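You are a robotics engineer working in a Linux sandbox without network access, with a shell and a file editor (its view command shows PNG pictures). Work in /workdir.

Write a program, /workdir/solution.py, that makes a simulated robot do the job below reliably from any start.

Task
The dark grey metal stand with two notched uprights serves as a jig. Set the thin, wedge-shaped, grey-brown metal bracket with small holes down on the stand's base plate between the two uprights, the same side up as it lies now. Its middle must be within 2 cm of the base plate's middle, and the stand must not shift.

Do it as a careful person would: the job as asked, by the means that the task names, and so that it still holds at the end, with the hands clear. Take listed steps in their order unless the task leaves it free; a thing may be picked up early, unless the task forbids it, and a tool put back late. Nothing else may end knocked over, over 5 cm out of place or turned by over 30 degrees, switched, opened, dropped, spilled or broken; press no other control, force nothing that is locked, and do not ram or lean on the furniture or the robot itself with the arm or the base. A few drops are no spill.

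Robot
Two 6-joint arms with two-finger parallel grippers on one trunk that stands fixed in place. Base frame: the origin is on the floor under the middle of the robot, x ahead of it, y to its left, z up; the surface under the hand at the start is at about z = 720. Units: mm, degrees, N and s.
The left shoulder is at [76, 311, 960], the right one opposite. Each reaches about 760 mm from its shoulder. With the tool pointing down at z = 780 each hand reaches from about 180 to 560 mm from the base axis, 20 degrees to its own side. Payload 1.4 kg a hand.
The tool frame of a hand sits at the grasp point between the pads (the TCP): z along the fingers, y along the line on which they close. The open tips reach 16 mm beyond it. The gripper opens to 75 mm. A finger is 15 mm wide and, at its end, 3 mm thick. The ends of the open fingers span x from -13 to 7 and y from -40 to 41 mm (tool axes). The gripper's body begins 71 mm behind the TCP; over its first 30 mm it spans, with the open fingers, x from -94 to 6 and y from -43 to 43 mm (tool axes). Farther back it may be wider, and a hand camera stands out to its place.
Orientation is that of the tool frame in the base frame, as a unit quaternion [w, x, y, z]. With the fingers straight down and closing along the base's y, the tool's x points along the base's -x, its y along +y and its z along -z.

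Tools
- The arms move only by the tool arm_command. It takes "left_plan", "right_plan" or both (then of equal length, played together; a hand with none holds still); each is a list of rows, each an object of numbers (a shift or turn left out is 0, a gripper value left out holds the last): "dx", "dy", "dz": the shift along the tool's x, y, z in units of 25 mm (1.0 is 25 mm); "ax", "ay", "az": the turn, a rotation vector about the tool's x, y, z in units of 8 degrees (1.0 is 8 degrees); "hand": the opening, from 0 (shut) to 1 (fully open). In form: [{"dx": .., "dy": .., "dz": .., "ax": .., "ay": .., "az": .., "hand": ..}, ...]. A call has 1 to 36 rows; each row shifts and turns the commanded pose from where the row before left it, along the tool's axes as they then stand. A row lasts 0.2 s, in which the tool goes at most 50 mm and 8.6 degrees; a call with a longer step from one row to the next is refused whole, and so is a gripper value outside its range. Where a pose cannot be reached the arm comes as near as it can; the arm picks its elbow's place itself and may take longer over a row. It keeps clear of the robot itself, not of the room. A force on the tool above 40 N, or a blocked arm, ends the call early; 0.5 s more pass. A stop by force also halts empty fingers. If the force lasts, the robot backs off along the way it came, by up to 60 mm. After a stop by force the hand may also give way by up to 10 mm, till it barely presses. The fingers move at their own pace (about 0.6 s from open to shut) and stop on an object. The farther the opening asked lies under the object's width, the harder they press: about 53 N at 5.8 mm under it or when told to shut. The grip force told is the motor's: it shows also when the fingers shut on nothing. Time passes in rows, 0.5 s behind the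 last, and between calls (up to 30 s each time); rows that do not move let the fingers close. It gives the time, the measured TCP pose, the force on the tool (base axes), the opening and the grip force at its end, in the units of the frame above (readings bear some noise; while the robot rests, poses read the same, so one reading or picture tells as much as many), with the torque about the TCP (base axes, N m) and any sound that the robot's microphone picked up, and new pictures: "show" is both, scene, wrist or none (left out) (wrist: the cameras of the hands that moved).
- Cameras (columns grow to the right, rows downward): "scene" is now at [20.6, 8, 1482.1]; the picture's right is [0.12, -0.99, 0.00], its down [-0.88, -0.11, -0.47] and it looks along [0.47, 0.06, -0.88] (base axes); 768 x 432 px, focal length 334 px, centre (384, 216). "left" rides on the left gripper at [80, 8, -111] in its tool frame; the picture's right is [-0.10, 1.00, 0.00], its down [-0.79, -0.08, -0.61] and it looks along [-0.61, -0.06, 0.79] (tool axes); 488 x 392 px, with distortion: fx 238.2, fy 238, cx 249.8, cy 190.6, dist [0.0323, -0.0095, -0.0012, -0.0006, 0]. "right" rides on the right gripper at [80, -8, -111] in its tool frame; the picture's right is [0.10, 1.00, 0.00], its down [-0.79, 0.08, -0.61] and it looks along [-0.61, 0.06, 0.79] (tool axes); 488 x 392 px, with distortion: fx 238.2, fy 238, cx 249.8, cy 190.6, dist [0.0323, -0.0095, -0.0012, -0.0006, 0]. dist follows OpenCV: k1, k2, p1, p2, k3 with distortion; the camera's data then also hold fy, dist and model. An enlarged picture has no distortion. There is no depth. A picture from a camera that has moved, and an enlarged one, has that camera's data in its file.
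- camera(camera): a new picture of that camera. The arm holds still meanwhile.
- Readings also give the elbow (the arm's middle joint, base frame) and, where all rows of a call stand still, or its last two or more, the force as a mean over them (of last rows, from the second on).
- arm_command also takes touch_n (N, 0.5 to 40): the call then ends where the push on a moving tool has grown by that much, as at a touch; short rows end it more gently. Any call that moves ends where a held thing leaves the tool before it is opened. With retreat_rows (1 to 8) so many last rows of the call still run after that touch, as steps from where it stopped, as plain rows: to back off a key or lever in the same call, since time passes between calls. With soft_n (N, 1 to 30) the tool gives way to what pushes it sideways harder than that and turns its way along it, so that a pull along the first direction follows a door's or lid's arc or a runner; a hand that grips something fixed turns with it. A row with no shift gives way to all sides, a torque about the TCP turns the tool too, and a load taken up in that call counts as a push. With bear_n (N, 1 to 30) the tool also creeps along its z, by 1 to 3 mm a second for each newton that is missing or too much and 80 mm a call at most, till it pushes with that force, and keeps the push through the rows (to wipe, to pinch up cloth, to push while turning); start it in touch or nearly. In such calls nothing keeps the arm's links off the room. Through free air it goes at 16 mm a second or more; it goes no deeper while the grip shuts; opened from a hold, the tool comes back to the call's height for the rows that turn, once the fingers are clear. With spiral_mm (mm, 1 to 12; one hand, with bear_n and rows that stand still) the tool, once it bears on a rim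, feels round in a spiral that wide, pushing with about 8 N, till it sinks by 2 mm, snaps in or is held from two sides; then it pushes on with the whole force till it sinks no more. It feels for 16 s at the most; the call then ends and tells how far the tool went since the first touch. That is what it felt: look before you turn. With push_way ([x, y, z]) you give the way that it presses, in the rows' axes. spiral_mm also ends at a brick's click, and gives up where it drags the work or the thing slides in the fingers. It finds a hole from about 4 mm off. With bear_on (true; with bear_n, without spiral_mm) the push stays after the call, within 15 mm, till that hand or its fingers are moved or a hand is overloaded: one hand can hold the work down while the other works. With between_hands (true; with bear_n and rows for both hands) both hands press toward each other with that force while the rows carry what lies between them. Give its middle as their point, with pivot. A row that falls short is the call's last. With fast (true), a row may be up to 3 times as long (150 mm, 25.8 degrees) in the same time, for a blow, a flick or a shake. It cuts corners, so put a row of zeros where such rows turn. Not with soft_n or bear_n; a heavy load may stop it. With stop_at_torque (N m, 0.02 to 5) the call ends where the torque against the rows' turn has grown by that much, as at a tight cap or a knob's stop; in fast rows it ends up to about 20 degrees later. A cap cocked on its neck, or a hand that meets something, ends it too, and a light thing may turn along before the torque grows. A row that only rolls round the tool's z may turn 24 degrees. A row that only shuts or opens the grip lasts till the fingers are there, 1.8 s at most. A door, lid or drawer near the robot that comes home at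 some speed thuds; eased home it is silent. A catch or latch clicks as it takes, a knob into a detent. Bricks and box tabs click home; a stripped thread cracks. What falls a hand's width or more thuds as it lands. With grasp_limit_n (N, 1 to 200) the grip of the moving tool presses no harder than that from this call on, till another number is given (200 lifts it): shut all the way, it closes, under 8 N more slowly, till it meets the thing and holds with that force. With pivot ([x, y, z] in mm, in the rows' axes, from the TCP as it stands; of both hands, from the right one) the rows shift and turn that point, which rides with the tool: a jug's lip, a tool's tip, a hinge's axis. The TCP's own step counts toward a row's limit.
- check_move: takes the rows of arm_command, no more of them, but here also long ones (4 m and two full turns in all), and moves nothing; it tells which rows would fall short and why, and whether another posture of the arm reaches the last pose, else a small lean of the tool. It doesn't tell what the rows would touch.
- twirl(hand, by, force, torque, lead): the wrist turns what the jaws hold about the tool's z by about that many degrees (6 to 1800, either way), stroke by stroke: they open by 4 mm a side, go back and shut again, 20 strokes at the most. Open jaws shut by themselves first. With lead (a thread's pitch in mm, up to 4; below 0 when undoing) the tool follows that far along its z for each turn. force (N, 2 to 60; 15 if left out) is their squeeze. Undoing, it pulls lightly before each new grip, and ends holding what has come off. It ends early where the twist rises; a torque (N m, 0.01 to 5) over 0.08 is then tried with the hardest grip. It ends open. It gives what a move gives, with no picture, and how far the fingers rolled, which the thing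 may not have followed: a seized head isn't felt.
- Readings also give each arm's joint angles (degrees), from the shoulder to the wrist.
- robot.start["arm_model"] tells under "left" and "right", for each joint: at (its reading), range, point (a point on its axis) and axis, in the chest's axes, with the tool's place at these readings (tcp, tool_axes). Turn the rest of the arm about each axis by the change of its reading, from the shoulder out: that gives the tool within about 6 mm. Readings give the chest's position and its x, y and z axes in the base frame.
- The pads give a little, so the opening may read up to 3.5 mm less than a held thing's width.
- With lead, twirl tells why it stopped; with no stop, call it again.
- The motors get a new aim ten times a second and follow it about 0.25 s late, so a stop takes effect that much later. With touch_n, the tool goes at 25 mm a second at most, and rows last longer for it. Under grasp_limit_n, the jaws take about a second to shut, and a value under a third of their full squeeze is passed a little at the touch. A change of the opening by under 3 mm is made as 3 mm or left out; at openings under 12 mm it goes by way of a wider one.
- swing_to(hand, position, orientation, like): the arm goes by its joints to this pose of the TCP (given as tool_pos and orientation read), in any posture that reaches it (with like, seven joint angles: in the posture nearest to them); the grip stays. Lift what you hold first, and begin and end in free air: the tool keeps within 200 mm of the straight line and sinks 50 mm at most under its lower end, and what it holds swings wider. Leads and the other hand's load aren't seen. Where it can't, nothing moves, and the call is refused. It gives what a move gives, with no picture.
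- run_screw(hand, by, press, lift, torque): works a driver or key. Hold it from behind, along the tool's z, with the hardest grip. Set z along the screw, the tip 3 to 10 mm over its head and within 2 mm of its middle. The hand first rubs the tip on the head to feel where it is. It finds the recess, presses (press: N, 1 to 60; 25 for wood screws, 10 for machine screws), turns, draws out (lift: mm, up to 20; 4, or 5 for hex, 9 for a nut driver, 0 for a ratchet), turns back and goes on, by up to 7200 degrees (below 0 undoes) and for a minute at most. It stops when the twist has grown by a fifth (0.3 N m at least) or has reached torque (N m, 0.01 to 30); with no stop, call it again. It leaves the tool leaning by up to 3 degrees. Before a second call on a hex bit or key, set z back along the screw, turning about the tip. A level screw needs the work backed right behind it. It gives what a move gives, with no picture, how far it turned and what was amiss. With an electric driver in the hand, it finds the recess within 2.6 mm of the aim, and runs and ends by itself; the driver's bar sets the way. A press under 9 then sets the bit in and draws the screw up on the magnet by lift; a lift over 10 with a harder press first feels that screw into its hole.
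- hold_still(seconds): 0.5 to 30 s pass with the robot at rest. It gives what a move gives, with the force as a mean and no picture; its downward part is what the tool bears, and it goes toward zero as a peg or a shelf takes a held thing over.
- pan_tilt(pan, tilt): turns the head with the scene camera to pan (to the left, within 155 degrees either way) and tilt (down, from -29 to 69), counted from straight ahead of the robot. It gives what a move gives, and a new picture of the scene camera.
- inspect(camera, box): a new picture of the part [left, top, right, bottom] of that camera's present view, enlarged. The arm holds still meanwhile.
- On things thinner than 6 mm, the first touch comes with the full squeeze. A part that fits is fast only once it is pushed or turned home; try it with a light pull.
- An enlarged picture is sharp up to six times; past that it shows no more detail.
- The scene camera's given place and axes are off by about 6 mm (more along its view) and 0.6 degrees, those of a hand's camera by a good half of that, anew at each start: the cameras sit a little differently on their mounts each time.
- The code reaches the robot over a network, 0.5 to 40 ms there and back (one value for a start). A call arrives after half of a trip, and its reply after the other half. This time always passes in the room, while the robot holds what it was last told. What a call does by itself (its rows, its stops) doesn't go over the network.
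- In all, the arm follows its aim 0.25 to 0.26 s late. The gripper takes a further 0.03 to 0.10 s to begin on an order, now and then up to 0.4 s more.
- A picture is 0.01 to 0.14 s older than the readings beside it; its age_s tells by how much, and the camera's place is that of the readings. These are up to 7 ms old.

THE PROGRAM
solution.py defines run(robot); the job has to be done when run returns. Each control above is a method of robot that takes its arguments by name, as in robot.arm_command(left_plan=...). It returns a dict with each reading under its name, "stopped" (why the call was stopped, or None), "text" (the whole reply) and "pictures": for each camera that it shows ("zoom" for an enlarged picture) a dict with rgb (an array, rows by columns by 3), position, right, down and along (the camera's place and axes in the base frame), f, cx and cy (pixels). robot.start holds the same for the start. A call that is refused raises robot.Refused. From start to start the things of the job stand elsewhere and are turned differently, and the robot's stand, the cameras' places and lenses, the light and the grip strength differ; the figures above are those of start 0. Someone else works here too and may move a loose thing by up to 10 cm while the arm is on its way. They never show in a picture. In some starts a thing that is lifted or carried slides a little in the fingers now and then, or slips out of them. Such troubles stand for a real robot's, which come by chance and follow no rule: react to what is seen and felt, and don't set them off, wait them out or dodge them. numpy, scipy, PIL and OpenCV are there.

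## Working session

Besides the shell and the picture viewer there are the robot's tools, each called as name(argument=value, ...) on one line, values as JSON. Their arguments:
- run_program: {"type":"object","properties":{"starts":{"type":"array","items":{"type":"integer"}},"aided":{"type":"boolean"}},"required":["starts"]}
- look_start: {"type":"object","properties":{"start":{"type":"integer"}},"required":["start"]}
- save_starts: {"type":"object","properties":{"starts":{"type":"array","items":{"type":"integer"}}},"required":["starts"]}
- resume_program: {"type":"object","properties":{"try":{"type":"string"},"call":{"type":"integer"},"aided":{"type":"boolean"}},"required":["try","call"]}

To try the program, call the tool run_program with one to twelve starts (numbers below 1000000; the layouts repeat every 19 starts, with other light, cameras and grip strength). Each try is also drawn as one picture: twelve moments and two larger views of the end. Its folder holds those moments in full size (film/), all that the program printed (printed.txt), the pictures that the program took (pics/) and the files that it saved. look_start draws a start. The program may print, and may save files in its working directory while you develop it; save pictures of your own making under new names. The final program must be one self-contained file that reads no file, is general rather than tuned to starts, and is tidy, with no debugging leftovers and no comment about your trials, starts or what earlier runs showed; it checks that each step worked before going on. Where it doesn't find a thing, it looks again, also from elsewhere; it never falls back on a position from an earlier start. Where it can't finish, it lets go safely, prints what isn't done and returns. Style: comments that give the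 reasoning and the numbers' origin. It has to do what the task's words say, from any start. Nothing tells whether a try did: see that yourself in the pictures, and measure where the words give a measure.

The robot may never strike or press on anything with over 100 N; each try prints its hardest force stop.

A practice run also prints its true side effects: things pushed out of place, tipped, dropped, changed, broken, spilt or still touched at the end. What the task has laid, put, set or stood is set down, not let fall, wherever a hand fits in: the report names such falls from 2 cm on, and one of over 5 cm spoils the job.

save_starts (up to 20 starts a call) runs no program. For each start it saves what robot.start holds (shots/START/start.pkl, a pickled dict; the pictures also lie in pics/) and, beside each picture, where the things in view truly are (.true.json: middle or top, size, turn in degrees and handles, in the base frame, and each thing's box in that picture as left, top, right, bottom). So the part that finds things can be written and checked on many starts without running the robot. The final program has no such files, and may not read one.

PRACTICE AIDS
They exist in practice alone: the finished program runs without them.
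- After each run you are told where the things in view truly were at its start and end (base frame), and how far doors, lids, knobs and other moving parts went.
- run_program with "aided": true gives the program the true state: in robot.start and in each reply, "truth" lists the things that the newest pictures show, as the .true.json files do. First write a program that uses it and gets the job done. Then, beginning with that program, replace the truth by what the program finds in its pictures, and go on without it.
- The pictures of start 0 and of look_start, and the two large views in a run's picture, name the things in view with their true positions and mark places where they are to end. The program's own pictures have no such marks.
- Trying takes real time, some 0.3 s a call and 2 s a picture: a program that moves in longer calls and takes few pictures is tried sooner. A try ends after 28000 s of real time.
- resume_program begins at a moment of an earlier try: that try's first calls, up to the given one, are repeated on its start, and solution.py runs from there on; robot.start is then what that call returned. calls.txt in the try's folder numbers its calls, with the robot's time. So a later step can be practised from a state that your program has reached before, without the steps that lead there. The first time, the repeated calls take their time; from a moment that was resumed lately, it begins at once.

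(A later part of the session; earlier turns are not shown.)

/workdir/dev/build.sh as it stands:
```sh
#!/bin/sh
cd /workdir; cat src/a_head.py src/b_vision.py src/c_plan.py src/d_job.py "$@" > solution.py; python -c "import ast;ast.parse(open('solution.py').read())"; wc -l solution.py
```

```bash
cd /workdir && cat src/d_job.py
```

```text
# --------------------------------------------------------------------------------------- moving

class Arm:
    """One arm. Its soft joints rest up to 12 mm off their aim, so aim and reading are kept apart."""

    def __init__(self, robot, side, sign):
        self.robot, self.side, self.sign = robot, side, sign
        self.read(robot.start)
        self.aim = self.pose
        self.parked = False
        self.offsets = []
        self.tried = []  # the poses in which the hand has gone for the bracket

    def offset(self):
        """The way from a place in the survey to where this arm's readings put it. It varies with the posture."""
        return np.mean(self.offsets[-2:] or [np.zeros(3)], axis=0)

    def read(self, reply):
        w, x, y, z = reply[self.side + "_orientation"]
        tool = shift(*reply[self.side + "_tool_pos"])
        tool[:3, :3] = Rotation.from_quat([x, y, z, w]).as_matrix()
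        self.pose = tool @ shift(*TIP)
        self.opening = reply[self.side + "_width"]

    def lag(self):
        return self.aim[:3, 3] - self.pose[:3, 3]

    def moved(self, way):
        """The pose that lies this far from where the hand is, turned as it is aimed."""
        return shift(*way - self.lag()) @ self.aim

    def go(self, *poses, step=40.0, opening=None):
        """Aim at these poses in turn, along straight lines, with so many mm to a row of 0.2 s."""
        tools = steps_along([self.aim, *poses], step, 7.5) @ shift(*-TIP)
        rows = [dict(zip(("dx", "dy", "dz", "ax", "ay", "az"),
                         np.r_[(inverse(a) @ b)[:3, 3] / 25.0, turn_between(a, b) / 8.0].tolist()))
                for a, b in zip(tools, tools[1:])]
        if opening is not None:
            rows[0]["hand"] = opening / FULL_OPENING
            rows += [{"dx": 0.0}] * (4 - len(rows))  # time for the fingers to get there
        self.parked = False
        for first in range(0, len(rows), 36):
            reply = self.robot.arm_command(**{self.side + "_plan": rows[first:first + 36]})
            self.read(reply)
            # A row that is out of reach ends the call too. The next call starts where the arm got to.
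            trouble = reply["stopped"] or next((key for key in reply if "out of reach" in key), None)
            if trouble:
                self.aim = self.pose
                raise Setback(f"the {self.side} arm stopped short ({trouble})")
        self.aim = poses[-1]
        if np.linalg.norm(self.lag()) > 45.0:
            self.aim = self.pose
            raise Setback(f"the {self.side} arm did not get to its aim")

    def steer(self, pose, step=15.0):
        """Bring the reading, rather than the aim, to this pose nearby."""
        self.go(shift(*np.clip(self.lag(), -20.0, 20.0)) @ pose, step=step)

    def touch_down(self, pose, step):
        """Go down to a pose where the hand should touch, and on in steps till it sinks no more.

        Joint friction hides so light a touch from the force reading, but the height tells. The arm
        presses with only about 0.35 N for each mm that its aim lies deeper.
        """
        self.steer(pose, step=5.0)
        for _ in range(int(36.0 / step)):
            height, astray = self.pose[2, 3], (pose - self.pose)[:2, 3]
            self.go(shift(*np.clip(0.7 * astray, -step, step), -step) @ self.aim, step=2.0 * step)
            if height - self.pose[2, 3] < 0.4 * step:
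                break
        else:
            raise Setback("the hand found nothing under it")
        if self.pose[2, 3] > pose[2, 3] + 12.0:
            raise Setback("the hand was held up above the work")

    def look(self):
        """A picture from the hand's camera, in which the gripper itself is blanked out."""
        view = View(self.robot.camera(camera=self.side)["pictures"][self.side])
        for sign in (1, -1):
            view.cover(apply(self.pose, finger_points(self.opening, sign)), 6)
        view.cover(apply(self.pose, box_corners((-99, -75, -87), (1, 75, -78))), 6)  # the fingers' rail
        return view

    def park(self):
        """Rise clear of the work, then draw back in front of the shoulder, out of the head's view."""
        if self.parked:
            return
        rise = TABLE_Z + SAFE_HEIGHT - self.pose[2, 3]
        if rise > 0:
            with contextlib.suppress(Setback):  # the way on rises as well, and is easier on the joints
                self.go(*way_up(self.moved(np.zeros(3)), rise), step=20.0)
        self.go(shift(260.0, 340.0 * self.sign, 970.0) @ hand_down(0.0, 0.0))
        self.aim = self.pose  # the arm hardly sags here, so this clears any error that a stop has left in the aim
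        self.parked = True


# -------------------------------------------------------------------------------------- the job

# How far a first guess of a pose may be off, along and about its axes.
HEAD_LEEWAY = (15, 15, 10, 0.6, 0.6, 8)
HAND_LEEWAY = (10, 10, 8, 4, 4, 6)
FLAT_LEEWAY = (15, 15, 0.1, 0.1, 0.1, 8)
# A match is the sum of two shares, of colour and of edges, so over 1 it cannot rest on one alone.
# A hand that follows the bracket from close by may see half of it only, through an upright's notch.
SURE, LIKELY = 1.1, 0.9


class Lookout:
    """A camera at rest high over the table, whose view is enlarged part by part."""

    def __init__(self, robot, camera, reply):
        self.robot, self.camera = robot, camera
        self.whole = View(reply["pictures"][camera])
        self.correction = np.eye(4)

    def enlarge(self, points):
        reply = self.robot.inspect(camera=self.camera, box=self.whole.corrected(self.correction).box_round(points))
        return View(reply["pictures"]["zoom"]).corrected(self.correction)

    def overview(self):
        return self.enlarge(apply(WORK_AREA, box_corners((-330, -WORK_REACH, 0), (340, WORK_REACH, 0))))

    def find(self, overview, shape, leeway, height_at):
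        """The shape's pose, or None. The likeliest places are checked in turn, each in a picture of its own."""
        low, high = shape.outline.min(axis=0) - 35.0, shape.outline.max(axis=0) + 35.0
        for score, guess in search(overview, shape, WORK_AREA, WORK_REACH - 50.0, np.arange(0, 360, 8), count=3):
            if score > 0.3:
                guess = level(guess, height_at(guess))
                view = self.enlarge(apply(guess, box_corners((*low, 0), (*high, 0))))
                pose, match = find_near(view, shape, [guess], 16.0, leeway)
                if match > SURE:
                    return pose
        return None

    def survey(self):
        """The stand, the bracket and the map of the mat round them, or None if either is not in view."""
        overview = self.overview()
        stand = self.find(overview, PLATE, HEAD_LEEWAY if self.camera == "scene" else HAND_LEEWAY, lambda _: TABLE_Z)
        if stand is None:
            return None
        # The plate lies flat on the table, which puts the camera's height and slope right.
        levelling = level(stand, TABLE_Z) @ inverse(stand)
        self.correction = shift(*(self.whole.place - self.whole.corrected(levelling).place)[:2]) @ levelling
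        stand, overview = self.correction @ stand, overview.corrected(self.correction)
        bracket = self.find(overview, BRACKET, FLAT_LEEWAY, lambda pose: TABLE_Z + PLATE_TOP * over_plate(pose, stand))
        return None if bracket is None else (stand, level(bracket), Ground(overview, stand, bracket))


class Job:
    def __init__(self, robot):
        self.robot = robot
        self.arms = Arm(robot, "left", 1.0), Arm(robot, "right", -1.0)
        self.lookout = self.stand = self.bracket = self.ground = None
        self.doubt = None  # an arm that found the bracket far from its place in the survey, and its offset

    def park(self):
        for arm in self.arms:
            arm.park()

    def lookouts(self):
        """The head, turned this way and that; then each hand, which sees behind what hides things from the head."""
        for pan, tilt in ((0, 60), (-20, 50), (20, 50)):
            yield Lookout(self.robot, "scene", self.robot.pan_tilt(pan=pan, tilt=tilt))
        # Tilted forward, a hand's camera sees the work area above its shut fingers in the picture.
        for (x, y, tilt), arm in itertools.product(((380.0, 100.0, 20.0), (300.0, 240.0, 30.0)), self.arms):
            self.park()
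            arm.go(shift(x, y * arm.sign, 1020.0) @ hand_down(-25.0 * arm.sign, tilt), opening=0.0)
            yield Lookout(self.robot, arm.side, self.robot.camera(camera=arm.side))

    def take_stock(self):
        """With the arms drawn back, look how things lie. Returns how far the bracket is from its place."""
        self.park()
        for self.lookout in self.lookouts():
            found = self.lookout.survey()
            if found:
                break
        else:
            raise Stuck("no camera shows both the stand and the bracket")
        self.park()
        before, (self.stand, self.bracket, self.ground) = self.bracket, found
        if self.doubt and apart(self.bracket, before) < 4.0:  # it was not moved, so the offset is real
            arm, offset = self.doubt
            arm.offsets.append(offset)
        self.doubt = None
        return apart(self.bracket @ shift(*MIDDLE), self.stand)

    def check_stand(self):
        """The hand passes close by the uprights, so they have to be where they were."""
        if self.lookout.camera == "scene" and self.ground.bared(self.lookout.overview()) > 500.0:
            raise Setback("the stand is no longer where it was")

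    def see_bracket(self, arm, guess, reach):
        """The bracket's pose as this hand's camera and readings give it, and the arm's offset that follows."""
        seen, match = find_near(arm.look(), BRACKET, [guess], reach, HAND_LEEWAY)
        if match < LIKELY:
            raise Setback("the bracket is no longer where it was")
        # The bracket tells where the hand is in the survey's terms, whatever the error of the hand's slope.
        return seen, (arm.pose - self.bracket @ inverse(seen) @ arm.pose)[:3, 3]

    def hover(self, arm, grip, opening):
        """Bring the fingertips just over their place on the bracket, and look at it from there."""
        arm.tried.append(self.bracket @ grip)
        expected = shift(*arm.offset()) @ self.bracket
        arm.go(way_up(expected @ grip)[-1], opening=opening)
        arm.go(way_up(expected @ grip, LOOK_HEIGHT)[-1], step=20.0)
        seen, offset = self.see_bracket(arm, expected, 60.0)
        surprise = math.dist(offset[:2], arm.offset()[:2])
        if surprise > 14.0:  # more than the plan has room for
            self.doubt = arm, offset
            arm.tried.pop()  # the pose was not at fault
            raise Setback(f"the bracket lies {surprise:.0f} mm from where it was thought to be")
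        arm.offsets.append(offset)
        self.check_stand()
        expected = shift(*offset + ((self.bracket - seen) @ grip)[:3, 3]) @ seen
        arm.go(way_up(expected @ grip)[0], step=20.0)
        arm.steer(shift(z=HOVER_HEIGHT) @ expected @ grip)
        return self.see_bracket(arm, expected, 16.0)

    def touch_bracket(self, arm, grip, seen):
        """Set the fingertips down on their place on the bracket, and see that they are there."""
        for _ in range(3):
            arm.touch_down(seen @ grip, step=6.0)
            seen, _ = self.see_bracket(arm, seen, 16.0)
            along, across, _ = (inverse(seen @ grip) @ arm.pose)[:3, 3]
            if abs(along) < 12.0 and abs(across) < 7.0:  # half of the way from the lip to a finger
                return
            arm.go(shift(z=HOVER_HEIGHT) @ arm.moved(np.zeros(3)))
            arm.steer(shift(z=HOVER_HEIGHT) @ seen @ grip)
        raise Setback("the fingertips keep missing their place on the bracket")

    def slide(self, plan):
        """Press the shut fingertips on the bracket and draw it over the mat. The next look checks it."""
        arm = plan.arm
        seen, _ = self.hover(arm, plan.grip, 0.0)
        self.touch_bracket(arm, plan.grip, seen)
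        end = arm.pose[:2, 3] + plan.way
        arm.go(shift(*plan.way) @ arm.aim, step=10.0)
        arm.go(shift(*np.clip(end - arm.pose[:2, 3], -20.0, 20.0)) @ arm.aim, step=10.0)  # the wrist gives way

    def see_held(self, arm, view, grip):
        """The pose of the bracket in the fingers. The opening reads 0 on so thin a lip, so only a look tells."""
        expected, *tipped = (arm.pose @ turn(y=pitch) @ inverse(grip) for pitch in (0.0, 15.0, -15.0))
        held, match = find_near(view, BRACKET, [expected], 24.0, HAND_LEEWAY)
        # One picture tells slope and distance only roughly, so a mishap has to fit clearly better.
        mishap = find_near(view, BRACKET, [*tipped, level(expected, TABLE_Z)], 24.0, HAND_LEEWAY)
        if mishap[1] > match + 0.12:
            held, match = mishap
        along, across, above = (inverse(held @ shift(*PINCH_AT) @ turn(z=LIP_HEADING)) @ arm.pose)[:3, 3]
        if match < SURE or np.hypot(across, above) > 15.0:
            raise Setback("the bracket is not in the fingers")
        if abs(along) > 25.0 or slope_of(inverse(expected) @ held) > 12.0:
            raise Setback("the bracket has slid in the fingers")
        return held

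    def carry(self, arm, grip, route, stand):
        """Lift the pinched bracket and bring it over the plate's middle, checking the grip on the way."""
        arm.go(route[0] @ grip, step=10.0)
        self.see_held(arm, arm.look(), grip)
        if len(route) > 2:
            arm.go(*[pose @ grip for pose in route[1:-1]], step=20.0)
            self.check_stand()
            self.see_held(arm, arm.look(), grip)
        for pose in route[-2:]:  # the sag is taken out before the bracket comes over the plate's edge
            arm.steer(pose @ grip)
        for _ in range(3):
            view = arm.look()
            held = self.see_held(arm, view, grip)
            view.cover(apply(held, BRACKET_CORNERS), 3)
            # The bay's sides show well from here, but its ends do not, so lengthwise the survey counts.
            bay, match = find_near(view, BAY, [stand], 16.0, (5, 6, 4, 3, 3, 3))
            along = (inverse(stand) @ held @ shift(*MIDDLE))[0, 3]
            across = (inverse(bay if match > LIKELY else stand) @ held @ shift(*MIDDLE))[1, 3]
            if np.hypot(along, across) < 4.0:
                break
            arm.go(shift(*stand[:3, :2] @ [-along, -across]) @ arm.aim, step=10.0)

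    def set_down(self, arm, stand):
        """Lower the hand onto whatever lies under it, and only then let go."""
        floor = stand[2, 3] + PLATE_TOP * over_plate(arm.pose, stand)
        try:
            arm.touch_down(arm.moved(np.array([0.0, 0.0, floor + 4.0 - arm.pose[2, 3]])), step=4.0)
        finally:
            arm.go(shift(z=4.0) @ arm.aim)  # a finger that presses would drag the bracket as it opens
            arm.go(arm.aim, opening=RELEASE_OPENING)

    def pinch_and_place(self, plan):
        arm = plan.arm
        seen, offset = self.hover(arm, plan.grip, PINCH_OPENING)
        self.touch_bracket(arm, plan.grip, seen)
        route, stand = shift(*offset) @ plan.route, shift(*offset) @ self.stand
        try:
            arm.go(arm.aim, opening=0.0)
            self.carry(arm, plan.grip, route, stand)
        finally:  # after a mishap too, the bracket is set down and not dropped
            self.set_down(arm, stand)

    def work(self):
        """Go on in rounds till a look shows the bracket in its place. Returns its distance from there."""
        for rounds_left in range(ROUNDS, -1, -1):
            try:
                distance = self.take_stock()
                if distance < GOOD_ENOUGH:
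                    return distance
                if not rounds_left:
                    raise Stuck(f"it still lies {distance:.0f} mm from there")
                plan = make_plan(self.arms, self.bracket, self.stand, self.ground)
                if plan is None:
                    raise Stuck("neither hand can get at it")
                if isinstance(plan, Pinch):
                    self.pinch_and_place(plan)
                else:
                    self.slide(plan)
            except (Setback, self.robot.Refused) as setback:
                print(f"Looking again: {setback}.")
        raise Stuck("the last look at it failed")


def run(robot):
    job = Job(robot)
    try:
        print(f"Done: the bracket lies on the base plate, {job.work():.0f} mm from its middle.")
    except Stuck as stuck:
        print(f"Not done: the bracket is not on the middle of the base plate; {stuck}.")
    for arm in job.arms:
        with contextlib.suppress(Setback, robot.Refused):
            arm.park()
```

```bash
cd /workdir && cat dev/fault4.py && cat dev/spy.py && cat dev/sum.py && dev/build.sh dev/spy.py dev/fault4.py && ls
```

```text
# ==== practice-only: let the bracket fall on the plate's edge, several times in one try
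ROUNDS=40
Q=[]
_cr=Job.carry
def carry(j,arm,grip,route,stand):
    _cr(j,arm,grip,route,stand)
    if Q and ST['armed']:
        d=Q.pop(0); ST['armed']=False
        arm.go(shift(*stand[:3,1]*d)@arm.aim,step=10.); arm.go(arm.aim,opening=13.); arm.go(arm.aim,opening=0.)
        log('>>> dropped aside',d); raise Setback('dropped on purpose')
Job.carry=carry
ST=dict(armed=True)
_ts=Job.take_stock
def take_stock(j):
    d=_ts(j)
    if d<GOOD_ENOUGH and Q: ST['armed']=True; log('>>> recovered',d); return 15.
    return d
Job.take_stock=take_stock
_wk=Job.work
def work(j):
    k=int(abs(j.robot.start['left_tool_pos'][0])*10)%2
    Q.extend([[42,-30,52],[-42,32,-52]][k]); return _wk(j)
Job.work=work


# ==== practice-only logging
import pickle,builtins
np.set_printoptions(precision=1,suppress=True,linewidth=200)
LOG=open('log.txt','w')
def log(*a): builtins.print(*a,file=LOG,flush=True)
def print(*a): log('>>>',*a); builtins.print(*a)
DATA=[]
def tpose(t):
    if t['name'].startswith('bent'): return shift(*t['centre'][:2],t['centre'][2]-2.3)@turn(z=t['yaw'])
    return shift(*t['centre'][:2],720)@turn(z=t['yaw']+90)
class Spy:
    def __init__(s,r): s.r=r; s.start=r.start; s.Refused=r.Refused; s.T={}; s.all={}; s.note(r.start); s.pic=None
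    def note(s,rep):
        for t in rep.get('truth',[]):
            k=t['name']
            if k in s.all and (s.all[k]['centre']!=t['centre'] or s.all[k].get('yaw')!=t.get('yaw')): log('      truth',k[:12],t['centre'],t.get('yaw'),t.get('tilt'))
            s.all[k]=t
            if k in('bent shield plate','soldering iron rest'): s.T[k[0]]=t
    def __getattr__(s,n):
        def f(**k):
            rep=getattr(s.r,n)(**k)
            if n=='arm_command':
                h=[x for x in k if x.endswith('plan')][0][:-5]
                log(f"  {rep['time']:.1f}",h,len(k[h+'_plan']),rep[h+'_tool_pos'],rep[h+'_contact_force'],rep[h+'_width'],rep['stopped'] or '')
                if rep['stopped']: log(rep['text'])
                for q in rep:
                    if not q.startswith(('left_','right_','chest','head')) and q not in('stopped','time','text','pictures','truth') and 'allow a turn' not in q: log('>>> KEY',q,rep[q])
            s.note(rep)
            for p in rep.get('pictures',{}).values(): s.pic=p
            return rep
        return f
SPY=[]
def desc(p): return p.arm.side,round(slope_of(p.grip@turn(y=180))),round(yaw_of(p.grip))
def rv(p): return Rotation.from_matrix(p[:3,:3]).as_rotvec(degrees=True)
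_fn=find_near
def find_near(view,shape,guesses,reach,leeway):
    pose,m=_fn(view,shape,guesses,reach,leeway); r=SPY[0]
    nm={id(BRACKET):'bracket',id(PLATE):'plate',id(BAY):'bay'}[id(shape)]
    d=inverse(guesses[0])@pose
    log('    see',len(DATA),nm,len(guesses),'match %.2f'%m,pose[:3,3],'%.0f'%yaw_of(pose),'vs guess',d[:3,3],rv(d))
    arms={a.side:(a.pose,a.opening) for a in SPY[1].arms}
    DATA.append(dict(tag=nm,pic=r.pic,T=dict(r.T),guesses=guesses,reach=reach,leeway=leeway,pose=pose,match=m,arms=arms,place=view.place))
    return pose,m
_mp=make_plan
def make_plan(a,b,s,g):
    p=_mp(a,b,s,g)
    log('PLAN',p and (type(p).__name__,desc(p),[r[:2,3].round() for r in p.route] if isinstance(p,Pinch) else p.way)); return p
_sv=Job.take_stock
def survey(j):
    d=_sv(j); T=SPY[0].T; o=''
    rel=(inverse(j.stand)@j.bracket)[:2,3]
    if 'b' in T and 's' in T:
        tr=j.stand[:2,:2].T@(np.array(T['b']['centre'][:2])-T['s']['centre'][:2])
        o=f"TRUE rel {tr} err {rel-tr} abs {j.bracket[:2,3]-T['b']['centre'][:2]}"
    log('SURVEY',j.lookout.camera,j.bracket[:3,3],round(yaw_of(j.bracket)),j.stand[:2,3],round(yaw_of(j.stand)),'rel',rel,o); return d
Job.take_stock=survey
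_ba=Ground.bared
def bared(g,v):
    a=_ba(g,v); log('    bared',a); return a
Ground.bared=bared
_tb=Job.touch_bracket
def touch_bracket(j,arm,grip,seen):
    _tb(j,arm,grip,seen); log('    offset',arm.offsets[-1],'miss',(inverse(DATA[-1]['pose']@grip)@arm.pose)[:3,3])
Job.touch_bracket=touch_bracket
_sh=Job.see_held
def see_held(j,arm,view,grip):
    try: return _sh(j,arm,view,grip)
    finally: log('    held',*[('%.2f'%d['match'],(inverse(d['pose']@shift(*PINCH_AT)@turn(z=LIP_HEADING))@arm.pose)[:3,3].round().tolist()) for d in DATA[-2:]])
Job.see_held=see_held
_g0=Arm.go
def go0(arm,*a,**k):
    _g0(arm,*a,**k); log('       lag',arm.lag(),'h %.0f'%(arm.pose[2,3]-720))
Arm.go=go0
_ji=Job.__init__
def init(j,r): _ji(j,r); SPY.append(j)
Job.__init__=init
_run=run
def run(robot):
    SPY.append(Spy(robot))
    try: _run(SPY[0])
    finally: pickle.dump(DATA,open('data2.pkl','wb'))
import sys,glob,re,numpy as np
M={}
for f in sorted(glob.glob(f'runs/{sys.argv[1]}_*/log.txt')):
    L=open(f).read().split('\n'); print(f.split('/')[1])
    for l in L:
        m=re.match(r'\s+see \d+ (\w+) (\d) match ([\d.]+)',l)
        if m: M.setdefault(m[1]+m[2],[]).append(float(m[3]))
        if l.startswith('PLAN'): print('   ',re.sub(r'array|\[array.*','',l)[5:])
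        elif l.startswith('    offset'): print('   ',l)
        elif l.startswith('>>>'): print('   ',l)
        elif l.startswith('    bared') and float(l.split()[1])>0: print('   ',l)
        elif 'truth' in l and 'bent' not in l and l.startswith('   '): print('   ',l)
    H=[l.split('held')[1] for l in L if l.startswith('    held')]; print('     held',H[0] if H else '',H[-1] if H else '')
    S=[l for l in L if l.startswith('SURVEY')]; print('    ',S[-1][S[-1].index('rel'):] if S else '')
for k,v in M.items(): print(k,len(v),np.sort(v)[:8],np.median(v))
1046 solution.py
dev
old
pics
runs
shots
solution.py
src
start0
v
```

run_program(starts=[61,54])

```text
start 61: the program ran to its end; ended at 264 s after 267 calls; force stops 1, the hardest at 40 N; side effects: none; picture: runs/020_start61/film.png
truly, at the start (base frame, mm): bent shield plate middle [490.0, -5.0, 722.0], turned -135.0 degrees; soldering iron rest middle [321.0, -154.0, 753.0], turned -45.0 degrees; solder sucker plunger middle [447.0, -295.0, 730.0], slid to -0.0 (shut 0.0, open 36.0); red meter probe middle [387.0, -378.0, 727.0], turned -135.0 degrees; blue solder sucker middle [524.0, -218.0, 730.0], turned -135.0 degrees; black meter probe middle [415.0, -406.0, 727.0], turned -135.0 degrees; red test lead middle [438.0, -472.0, 725.0]; block battery middle [608.0, -240.0, 744.0], turned -125.0 degrees; black test lead middle [474.0, -489.0, 724.0]; teal multimeter middle [615.0, -375.0, 741.0], turned -135.0 degrees; small flux brush middle [619.0, -97.0, 724.0], turned -133.0 degrees
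truly, at the end (base frame, mm): bent shield plate middle [329.0, -151.0, 730.0], turned 43.0 degrees; soldering iron rest middle [326.0, -153.0, 753.0], turned -47.0 degrees; red meter probe middle [387.0, -378.0, 727.0], turned -135.0 degrees; black meter probe middle [415.0, -406.0, 727.0], turned -135.0 degrees; solder sucker plunger middle [447.0, -295.0, 730.0], slid to -0.0 (shut 0.0, open 36.0); red test lead middle [438.0, -472.0, 725.0]; black test lead middle [474.0, -489.0, 724.0]; blue solder sucker middle [524.0, -218.0, 730.0], turned -135.0 degrees; multimeter dial middle [607.0, -367.0, 757.0], turned to 0.0 degrees (shut 0.0, open 180.0); teal multimeter middle [615.0, -375.0, 741.0], turned -135.0 degrees; block battery middle [608.0, -240.0, 744.0], turned -125.0 degrees
truly, parts that move: solder sucker plunger slides from 0 (shut) to 36 (open) mm: -0 at the start, -0 to -0 on the way, -0 at the end; multimeter dial turns from 0 (shut) to 180 (open) degrees: 0 at the start, 0 to 0 on the way, 0 at the end; solder sucker release button slides from 0 (shut) to 3 (open) mm: -0 at the start, -0 to -0 on the way, -0 at the end; red strip switch turns from -12 (shut) to 12 (open) degrees: -12 at the start, -12 to -12 on the way, -12 at the end
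Looking again: the bracket lies 16 mm from where it was thought to be.
Looking again: dropped on purpose.
Looking again: dropped on purpose.
Looking again: the right arm stopped short (stopped in row 5 (right hand): the force on the tool passed its limit at 40 N (the readings are from after the stop); the commanded pose is now the measured one).
Looking again: dropped on purpose.
Looking again: the left arm stopped short (left hand out of reach, approached as far as the arm can).
Done: the bracket lies on the base plate, 2 mm from its middle.

start 54: the program ran to its end; ended at 220 s after 225 calls; force stops 0; side effects: none; picture: runs/020_start54/film.png
truly, at the start (base frame, mm): bent shield plate middle [604.0, -10.0, 722.0], turned -135.0 degrees; soldering iron rest middle [522.0, -180.0, 753.0], turned -45.0 degrees; solder sucker plunger middle [482.0, -331.0, 730.0], slid to -0.0 (shut 0.0, open 36.0); blue solder sucker middle [560.0, -253.0, 730.0], turned -135.0 degrees; red meter probe middle [422.0, -413.0, 727.0], turned -135.0 degrees; black meter probe middle [450.0, -441.0, 727.0], turned -135.0 degrees
truly, at the end (base frame, mm): bent shield plate middle [522.0, -183.0, 730.0], turned -136.0 degrees; soldering iron rest middle [522.0, -180.0, 753.0], turned -45.0 degrees; red meter probe middle [422.0, -413.0, 727.0], turned -135.0 degrees; black meter probe middle [450.0, -441.0, 727.0], turned -135.0 degrees; solder sucker plunger middle [495.0, -343.0, 731.0], slid to -0.0 (shut 0.0, open 36.0); red test lead middle [473.0, -507.0, 725.0]; blue solder sucker middle [578.0, -271.0, 730.0], turned -139.0 degrees; black test lead middle [509.0, -524.0, 724.0]; multimeter dial middle [643.0, -402.0, 757.0], turned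 to 0.0 degrees (shut 0.0, open 180.0)
truly, parts that move: solder sucker plunger slides from 0 (shut) to 36 (open) mm: -0 at the start, -0 to -0 on the way, -0 at the end; multimeter dial turns from 0 (shut) to 180 (open) degrees: 0 at the start, 0 to 0 on the way, 0 at the end; solder sucker release button slides from 0 (shut) to 3 (open) mm: -0 at the start, -0 to -0 on the way, -0 at the end; red strip switch turns from -12 (shut) to 12 (open) degrees: -12 at the start, -12 to -12 on the way, -12 at the end
Looking again: dropped on purpose.
Looking again: dropped on purpose.
Looking again: dropped on purpose.
Done: the bracket lies on the base plate, 3 mm from its middle.
```

```bash
cd /workdir && python dev/sum.py 020; grep -n -B40 -A12 "stopped in row" runs/020_start61/log.txt | head -150
```

```text
020_start54
    ('Pinch', ('right', 35, -18), 
        offset [ 9.8 -7.3  1.1] miss [ 0.1 -1.4  2.4]
    >>> dropped aside 42
    >>> Looking again: dropped on purpose.
    ('Pinch', ('right', 20, -18), 
        offset [  8.6 -14.2   3.7] miss [-0.6 -1.3  7.9]
    >>> recovered 1.5872013188386522
    ('Pinch', ('right', 20, -18), 
        offset [ 8.5 -6.9  3.3] miss [-1.1 -1.1  6.2]
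    >>> dropped aside -30
    >>> Looking again: dropped on purpose.
    ('Slide', ('right', 15, -15), ([-40,  40]))
        offset [ 6.1 -9.4  3.5] miss [ 2.1  0.5 -1.3]
    ('Pinch', ('right', 20, -18), 
        offset [ 11.5 -10.1   0.6] miss [-3.3 -3.5  5.2]
    >>> recovered 4.4315594149757676
    ('Pinch', ('right', 20, -18), 
        offset [ 8.6 -6.9  2.8] miss [-1.6 -1.1  7.3]
    >>> dropped aside 52
    >>> Looking again: dropped on purpose.
    ('Pinch', ('right', 20, -18), 
        offset [  8.3 -12.1   2.2] miss [-0.3 -2.   1.5]
    >>> Done: the bracket lies on the base plate, 3 mm from its middle.
     held  ('1.68', [-1.0, 1.0, -1.0]) ('1.43', [12.0, 4.0, -5.0])  ('1.70', [3.0, 2.0, -4.0]) ('1.58', [5.0, 3.0, 0.0])
     rel [2.7 2.8] 
020_start61
    ('Pinch', ('right', 20, -18), 
    >>> Looking again: the bracket lies 16 mm from where it was thought to be.
    ('Pinch', ('right', 20, -18), 
        offset [14.3 -4.7 -4.6] miss [-1.1 -3.8 -0.5]
    >>> dropped aside -42
    >>> Looking again: dropped on purpose.
    ('Slide', ('right', 15, 88), ([100, 120]))
        offset [10.2  5.3 -6.1] miss [-0.7 -4.5 -3.1]
    ('Pinch', ('right', 20, -18), 
        offset [ 11.5 -13.3  -6. ] miss [-3.6 -3.  -3.7]
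    >>> recovered 2.612945271227508
    ('Pinch', ('right', 20, -18), 
        offset [11.8 -4.  -3.1] miss [-0.4 -0.8  1.1]
    >>> dropped aside 32
    >>> Looking again: dropped on purpose.
    ('Slide', ('right', 15, 33), ([ 20, -40]))
    >>> KEY stops so far 1, the hardest at 40 N
    >>> KEY stopped in row 5 (right hand) the force on the tool passed its limit at 40 N (the readings are from after the stop); the commanded pose is now the measured one
    >>> Looking again: the right arm stopped short (stopped in row 5 (right hand): the force on the tool passed its limit at 40 N (the readings are from after the stop); the commanded pose is now the measured one).
    >>> KEY stops so far 1, the hardest at 40 N
    >>> KEY stops so far 1, the hardest at 40 N
    ('Pinch', ('right', 15, -18), 
    >>> KEY stops so far 1, the hardest at 40 N
    >>> KEY stops so far 1, the hardest at 40 N
    >>> KEY stops so far 1, the hardest at 40 N
    >>> KEY stops so far 1, the hardest at 40 N
    >>> KEY stops so far 1, the hardest at 40 N
    >>> KEY stops so far 1, the hardest at 40 N
        offset [10.4 -4.1 -3. ] miss [-4.6 -0.9  0.6]
    >>> KEY stops so far 1, the hardest at 40 N
    >>> KEY stops so far 1, the hardest at 40 N
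    >>> KEY stops so far 1, the hardest at 40 N
    >>> KEY stops so far 1, the hardest at 40 N
    >>> KEY stops so far 1, the hardest at 40 N
    >>> KEY stops so far 1, the hardest at 40 N
    >>> KEY stops so far 1, the hardest at 40 N
    >>> KEY stops so far 1, the hardest at 40 N
    >>> KEY stops so far 1, the hardest at 40 N
    >>> KEY stops so far 1, the hardest at 40 N
    >>> KEY stops so far 1, the hardest at 40 N
    >>> KEY stops so far 1, the hardest at 40 N
    >>> KEY stops so far 1, the hardest at 40 N
    >>> recovered 2.4636883322952117
    ('Pinch', ('right', 20, -18), 
    >>> KEY stops so far 1, the hardest at 40 N
    >>> KEY stops so far 1, the hardest at 40 N
    >>> KEY stops so far 1, the hardest at 40 N
    >>> KEY stops so far 1, the hardest at 40 N
    >>> KEY stops so far 1, the hardest at 40 N
    >>> KEY stops so far 1, the hardest at 40 N
        offset [12.9 -4.9 -3.5] miss [-2.4 -2.1  2.2]
    >>> KEY stops so far 1, the hardest at 40 N
    >>> KEY stops so far 1, the hardest at 40 N
    >>> KEY stops so far 1, the hardest at 40 N
    >>> KEY stops so far 1, the hardest at 40 N
    >>> KEY stops so far 1, the hardest at 40 N
    >>> KEY stops so far 1, the hardest at 40 N
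    >>> KEY stops so far 1, the hardest at 40 N
    >>> KEY stops so far 1, the hardest at 40 N
    >>> dropped aside -52
    >>> KEY stops so far 1, the hardest at 40 N
    >>> KEY stops so far 1, the hardest at 40 N
    >>> KEY stops so far 1, the hardest at 40 N
    >>> KEY stops so far 1, the hardest at 40 N
    >>> Looking again: dropped on purpose.
    >>> KEY stops so far 1, the hardest at 40 N
    >>> KEY stops so far 1, the hardest at 40 N
    ('Slide', ('left', 25, 162), ([100, 120]))
    >>> KEY stops so far 1, the hardest at 40 N
    >>> KEY stops so far 1, the hardest at 40 N
    >>> KEY left hand out of reach, approached as far as the arm can row 1 (row 1: the arm would meet the robot's body; short by 10.0 mm and 0.0 degrees)
    >>> KEY stops so far 1, the hardest at 40 N
    >>> Looking again: the left arm stopped short (left hand out of reach, approached as far as the arm can).
    >>> KEY stops so far 1, the hardest at 40 N
    >>> KEY stops so far 1, the hardest at 40 N
    ('Slide', ('left', 35, -108), ([100, 120]))
    >>> KEY stops so far 1, the hardest at 40 N
    >>> KEY stops so far 1, the hardest at 40 N
    >>> KEY stops so far 1, the hardest at 40 N
    >>> KEY stops so far 1, the hardest at 40 N
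    >>> KEY stops so far 1, the hardest at 40 N
    >>> KEY stops so far 1, the hardest at 40 N
    >>> KEY stops so far 1, the hardest at 40 N
        offset [-9.9 -6.2 10.9] miss [-1.7 -2.1  7.5]
    >>> KEY stops so far 1, the hardest at 40 N
    >>> KEY stops so far 1, the hardest at 40 N
    >>> KEY stops so far 1, the hardest at 40 N
    >>> KEY stops so far 1, the hardest at 40 N
    ('Pinch', ('right', 0, 162), 
    >>> KEY stops so far 1, the hardest at 40 N
    >>> KEY stops so far 1, the hardest at 40 N
    >>> KEY stops so far 1, the hardest at 40 N
    >>> KEY stops so far 1, the hardest at 40 N
    >>> KEY stops so far 1, the hardest at 40 N
    >>> KEY stops so far 1, the hardest at 40 N
        offset [ 4.9 -1.4 -6.9] miss [ 0.1  2.8 -3.5]
    >>> KEY stops so far 1, the hardest at 40 N
    >>> KEY stops so far 1, the hardest at 40 N
    >>> KEY stops so far 1, the hardest at 40 N
    >>> KEY stops so far 1, the hardest at 40 N
    >>> KEY stops so far 1, the hardest at 40 N
    >>> KEY stops so far 1, the hardest at 40 N
    >>> KEY stops so far 1, the hardest at 40 N
    >>> KEY stops so far 1, the hardest at 40 N
    >>> KEY stops so far 1, the hardest at 40 N
    >>> KEY stops so far 1, the hardest at 40 N
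    >>> KEY stops so far 1, the hardest at 40 N
    >>> KEY stops so far 1, the hardest at 40 N
    >>> Done: the bracket lies on the base plate, 2 mm from its middle.
     held  ('1.78', [1.0, 2.0, 0.0]) ('1.62', [7.0, 4.0, -3.0])  ('1.81', [-0.0, -2.0, 1.0]) ('1.79', [-1.0, -3.0, -0.0])
     rel [-3.6  1.7] 
plate1 20 [1.46 1.46 1.46 1.54 1.55 1.56 1.57 1.59] 1.61
bracket1 103 [1.29 1.34 1.37 1.37 1.44 1.45 1.47 1.48] 1.69
bracket3 34 [1.05 1.43 1.45 1.47 1.48 1.49 1.49 1.5 ] 1.5550000000000002
bay1 18 [1.47 1.59 1.6  1.64 1.64 1.65 1.68 1.69] 1.6949999999999998
214-    see 43 bracket 3 match 1.54 [ 325.1 -161.8  752.7] -138 vs guess [ 2.   2.7 -6.9] [-0.5  5.1 -2.1]
215-    held ('1.70', [2.0, 3.0, -1.0]) ('1.54', [2.0, 4.0, 6.0])
216-    see 44 bay 1 match 1.69 [ 335.6 -148.3  717.1] -135 vs guess [-10.9  -0.2  -1.9] [-0.3 -2.3  0.7]
217-  117.7 right 4 [361.4, -184.5, 776.0] [-3.8, 1.3, 2.7] 0.0 
218-       lag [-0.2  3.  -1.2] h 39
219-  119.2 right 4 [362.4, -184.4, 776.2] [-2.0, -0.9, 0.6] 12.9 
220-       lag [-1.2  2.9 -1.4] h 39
221-  120.8 right 4 [362.6, -184.9, 776.2] [-1.5, 0.0, 0.8] 0.0 
222-       lag [-1.4  3.3 -1.4] h 39
223->>> dropped aside 32
224-  122.9 right 8 [364.6, -183.5, 741.5] [-0.6, 0.2, 2.1] 0.0 
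225-       lag [-3.4  1.8 -3.2] h 5
226-  123.6 right 1 [365.9, -183.6, 739.5] [-0.3, 0.7, 3.7] 0.0 
227-       lag [-6.3  0.9 -5.2] h 3
228-  124.3 right 1 [369.1, -182.0, 739.0] [-0.4, 0.7, 5.3] 0.0 
229-       lag [-12.4  -1.9  -8.7] h 2
230-  125.1 right 1 [370.1, -181.8, 739.4] [1.2, -0.2, 0.0] 0.0 
231-       lag [-13.4  -2.   -5.1] h 3
232-  126.6 right 4 [370.3, -182.2, 741.0] [1.2, 0.3, 2.2] 13.9 
233-       lag [-13.6  -1.6  -6.7] h 4
234->>> Looking again: dropped on purpose.
235-  128.7 right 8 [332.5, -202.0, 867.0] [-0.2, 0.3, -4.5] 13.9 
236-       lag [2.6 2.2 4.8] h 130
237-  130.2 right 5 [264.4, -339.0, 987.1] [-4.8, 0.0, -3.1] 13.9 
238-       lag [ 0.6 -1.  -1.1] h 251
239-    see 45 plate 1 match 1.59 [ 318.7 -155.   718.8] -136 vs guess [ 0.2  1.2 -1.2] [ 0.2 -0.1  0.2]
240-    see 46 bracket 1 match 1.57 [ 356.1 -183.4  720. ] -156 vs guess [-2.2  0.2 -0. ] [-0.   0.   4.2]
241-SURVEY scene [ 356.1 -183.4  720. ] -156 [ 317.8 -151.9] -136 rel [-5.5 49.4] 
242-PLAN ('Slide', ('right', 15, 33), array([ 20, -40]))
243-  134.5 right 8 [360.4, -221.7, 871.2] [0.7, -0.7, 1.8] 0.0 
244-       lag [-3.5  5.  -3. ] h 134
245-  135.6 right 3 [368.7, -208.8, 826.3] [-1.3, -1.5, 3.1] 0.0 
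246-       lag [-3.3  5.  -3.1] h 90
247-    see 47 bracket 1 match 1.69 [ 359.3 -183.1  718.3] -157 vs guess [  4.1 -11.7   2.8] [-3.3  1.2 -0.9]
248-    bared 0.0
249-  137.0 right 4 [371.8, -190.0, 767.9] [0.0, -1.0, 3.4] 0.0 
250-       lag [-3.4  5.8 -3.3] h 31
251-  138.0 right 2 [368.4, -183.4, 748.4] [-0.8, -1.8, 3.0] 0.0 
252-       lag [-3.5  5.  -3.2] h 12
253-    see 48 bracket 1 match 1.53 [ 365.1 -175.4  715.5] -160 vs guess [-10.5  -9.8  -1.8] [-0.8 -1.5 -3.4]
254:  139.4 right 5 [373.5, -177.5, 742.0] [1.1, 0.7, -0.3] 0.0 stopped in row 5 (right hand): the force on the tool passed its limit at 40 N (the readings are from after the stop); the commanded pose is now the measured one
255-time: 139.4
256-left_tool_pos: [267.4, 341.2, 984.8]
257-left_orientation: [0.003, 0.001, 1.0, -0.001]
258-left_contact_force: [0.2, 0.1, 0.1]
259-left_ft_torque: [0.01, -0.01, -0.01]
260-left_width: 75.0
261-left_grip_force: 0.1
262-left_joint angles: [-9.3, -4.1, 0.0, 107.5, 76.3, 89.9, -9.4]
263-left_elbow: [60.9, 299.9, 1223.0]
264-right_tool_pos: [373.5, -177.5, 742.0]
265-right_orientation: [0.127, -0.444, 0.883, 0.086]
266-right_contact_force: [1.1, 0.7, -0.3]
267-right_ft_torque: [-0.03, 0.0, 0.03]
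268-right_width: 0.0
269-right_grip_force: 0.0
270-right_joint angles: [19.6, 32.1, 0.0, 123.3, 11.2, 78.4, -32.5]
271-right_elbow: [211.0, -245.9, 1183.9]
272-right joints allow a turn about the tool's z of: [160.0, -80.0]
273-chest position: [0.2, -0.0, 960.0]
274-chest axes: [[1.0, 0.0, 0.0], [0.0, 1.0, 0.0], [0.0, 0.0, 1.0]]
275-head pan, tilt: [0.0, 60.0]
276-stops so far: 1, the hardest at 40 N
277:stopped in row 5 (right hand): the force on the tool passed its limit at 40 N (the readings are from after the stop); the commanded pose is now the measured one
278->>> KEY stops so far 1, the hardest at 40 N
279:>>> KEY stopped in row 5 (right hand) the force on the tool passed its limit at 40 N (the readings are from after the stop); the commanded pose is now the measured one
280:>>> Looking again: the right arm stopped short (stopped in row 5 (right hand): the force on the tool passed its limit at 40 N (the readings are from after the stop); the commanded pose is now the measured one).
281-  141.6 right 8 [350.0, -212.7, 866.8] [0.0, 1.2, -4.7] 0.0 
282->>> KEY stops so far 1, the hardest at 40 N
283-       lag [4.3 0.5 4.9] h 130
284-  143.7 right 8 [264.9, -339.7, 983.1] [-3.4, 2.1, -3.3] 0.0 
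285->>> KEY stops so far 1, the hardest at 40 N
286-       lag [ 0.4 -0.3  2.8] h 247
287-    see 49 plate 1 match 1.60 [ 318.8 -155.   718.7] -136 vs guess [ 0.2  1.2 -1.3] [ 0.2 -0.1  0.2]
288-    see 50 bracket 1 match 1.51 [ 359.6 -183.8  720. ] -154 vs guess [ 0.2 -0.3 -0. ] [-0.   0.  -1.9]
289-SURVEY scene [ 359.6 -183.8  720. ] -154 [ 318.1 -152.4] -136 rel [-7.9 51.5] 
290-PLAN ('Pinch', ('right', 15, -18), [array([ 360., -184.]), array([ 318., -152.])])
291-  147.2 right 5 [348.0, -207.3, 874.6] [-0.7, -2.3, 2.6] 27.0 
292->>> KEY stops so far 1, the hardest at 40 N
```

View /workdir/runs/020_start61/film.png

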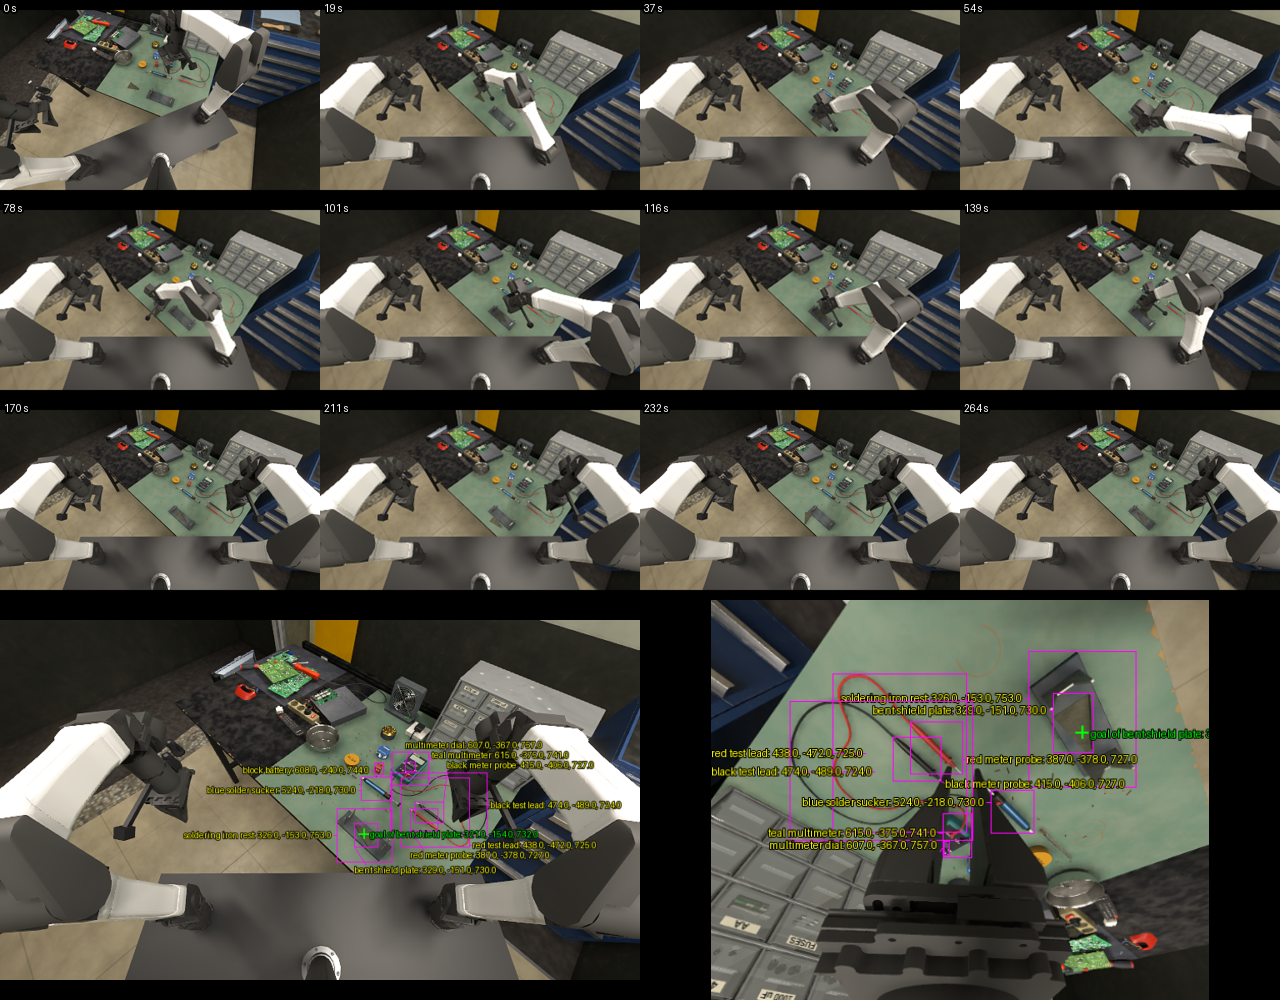

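```bash
cd /workdir && grep -n -E "SURVEY|PLAN|dropped aside" runs/020_start61/log.txt | cut -c1-170; echo; grep -n -E "SURVEY|PLAN|dropped aside" runs/020_start54/log.txt | cut -c1-170
```

```text
7:SURVEY scene [481.8  -2.8 720. ] -135 [ 313.6 -152.2] -135 rel [-224.5   14. ] 
8:PLAN ('Pinch', ('right', 20, -18), [array([482.,  -3.]), array([536., -56.]), array([ 378., -216.]), array([ 314., -152.])])
21:SURVEY scene [481.7  -3.1 720. ] -135 [ 313.6 -152.5] -135 rel [-224.5   14.1] 
22:PLAN ('Pinch', ('right', 20, -18), [array([482.,  -3.]), array([536., -57.]), array([ 377., -216.]), array([ 314., -152.])])
67:>>> dropped aside -42
89:SURVEY scene [ 277.9 -114.9  720. ] -138 [ 313.6 -152.5] -135 rel [ -1.5 -51.9] 
90:PLAN ('Slide', ('right', 15, 88), array([100, 120]))
118:SURVEY scene [359.9  22.  720. ] 157 [ 317.3 -151. ] -136 rel [-151.1  -94.3] 
119:PLAN ('Pinch', ('right', 20, -18), [array([360.,  22.]), array([ 488., -110.]), array([ 380., -216.]), array([ 317., -151.])])
182:SURVEY scene [ 312.5 -152.9  728. ] -137 [ 317.3 -150.9] -136 rel [ 4.8 -1.9] 
184:PLAN ('Pinch', ('right', 20, -18), [array([ 313., -153.]), array([ 317., -151.])])
223:>>> dropped aside 32
241:SURVEY scene [ 356.1 -183.4  720. ] -156 [ 317.8 -151.9] -136 rel [-5.5 49.4] 
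242:PLAN ('Slide', ('right', 15, 33), array([ 20, -40]))
289:SURVEY scene [ 359.6 -183.8  720. ] -154 [ 318.1 -152.4] -136 rel [-7.9 51.5] 
290:PLAN ('Pinch', ('right', 15, -18), [array([ 360., -184.]), array([ 318., -152.])])
366:SURVEY scene [ 316.7 -151.3  728. ] -138 [ 317.1 -151. ] -136 rel [ 0.5 -0. ] 
368:PLAN ('Pinch', ('right', 20, -18), [array([ 317., -151.]), array([ 317., -151.])])
427:>>> dropped aside -52
449:SURVEY scene [ 278.8 -114.8  720. ] -133 [ 317.3 -151.1] -136 rel [  2.4 -52.9] 
450:PLAN ('Slide', ('left', 25, 162), array([100, 120]))
471:SURVEY scene [ 278.6 -114.6  720. ] -133 [ 317.2 -150.9] -136 rel [  2.4 -52.9] 
472:PLAN ('Slide', ('left', 35, -108), array([100, 120]))
513:SURVEY scene [313.7 -49.1 720. ] 166 [ 317.8 -150.8] -136 rel [-67.7 -76. ] 
514:PLAN ('Pinch', ('right', 0, 162), [array([314., -49.]), array([304., -39.]), array([255., -86.]), array([ 318., -151.])])
591:SURVEY scene [ 322.3 -149.2  728. ] 43 [ 318.5 -150.5] -136 rel [-3.6  1.7] 

7:SURVEY scene [594.   -3.8 720. ] -135 [ 511.3 -173.6] -135 rel [-178.5  -61.9] 
8:PLAN ('Pinch', ('right', 35, -18), [array([594.,  -4.]), array([574.,  16.]), array([ 448., -110.]), array([ 511., -174.])])
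53:>>> dropped aside 42
75:SURVEY scene [ 550.6 -213.8  720. ] -117 [ 511.  -173.5] -135 rel [ 0.5 56.6] 
76:PLAN ('Pinch', ('right', 20, -18), [array([ 551., -214.]), array([ 511., -173.])])
135:SURVEY scene [ 510.2 -176.5  728. ] -137 [ 511.1 -173.6] -135 rel [2.7 1.5] 
137:PLAN ('Pinch', ('right', 20, -18), [array([ 510., -177.]), array([ 511., -174.])])
184:>>> dropped aside -30
212:SURVEY scene [ 471.8 -144.3  720. ] -144 [ 511.4 -174. ] -135 rel [  7.1 -49. ] 
213:PLAN ('Slide', ('right', 15, -15), array([-40,  40]))
241:SURVEY scene [ 434.8 -105.3  720. ] -146 [ 511.1 -174.2] -135 rel [   5.2 -102.7] 
242:PLAN ('Pinch', ('right', 20, -18), [array([ 435., -105.]), array([ 511., -174.])])
297:SURVEY scene [ 512.3 -172.6  728. ] -137 [ 511.7 -174. ] -135 rel [-1.4 -0.5] 
299:PLAN ('Pinch', ('right', 20, -18), [array([ 512., -173.]), array([ 512., -174.])])
342:>>> dropped aside 52
362:SURVEY scene [ 555.9 -216.7  720. ] -124 [ 511.  -173.4] -135 rel [-1.2 62.4] 
363:PLAN ('Pinch', ('right', 20, -18), [array([ 556., -217.]), array([ 511., -173.])])
426:SURVEY scene [ 511.1 -177.8  728. ] -137 [ 511. -174.] -135 rel [2.7 2.8] 
```

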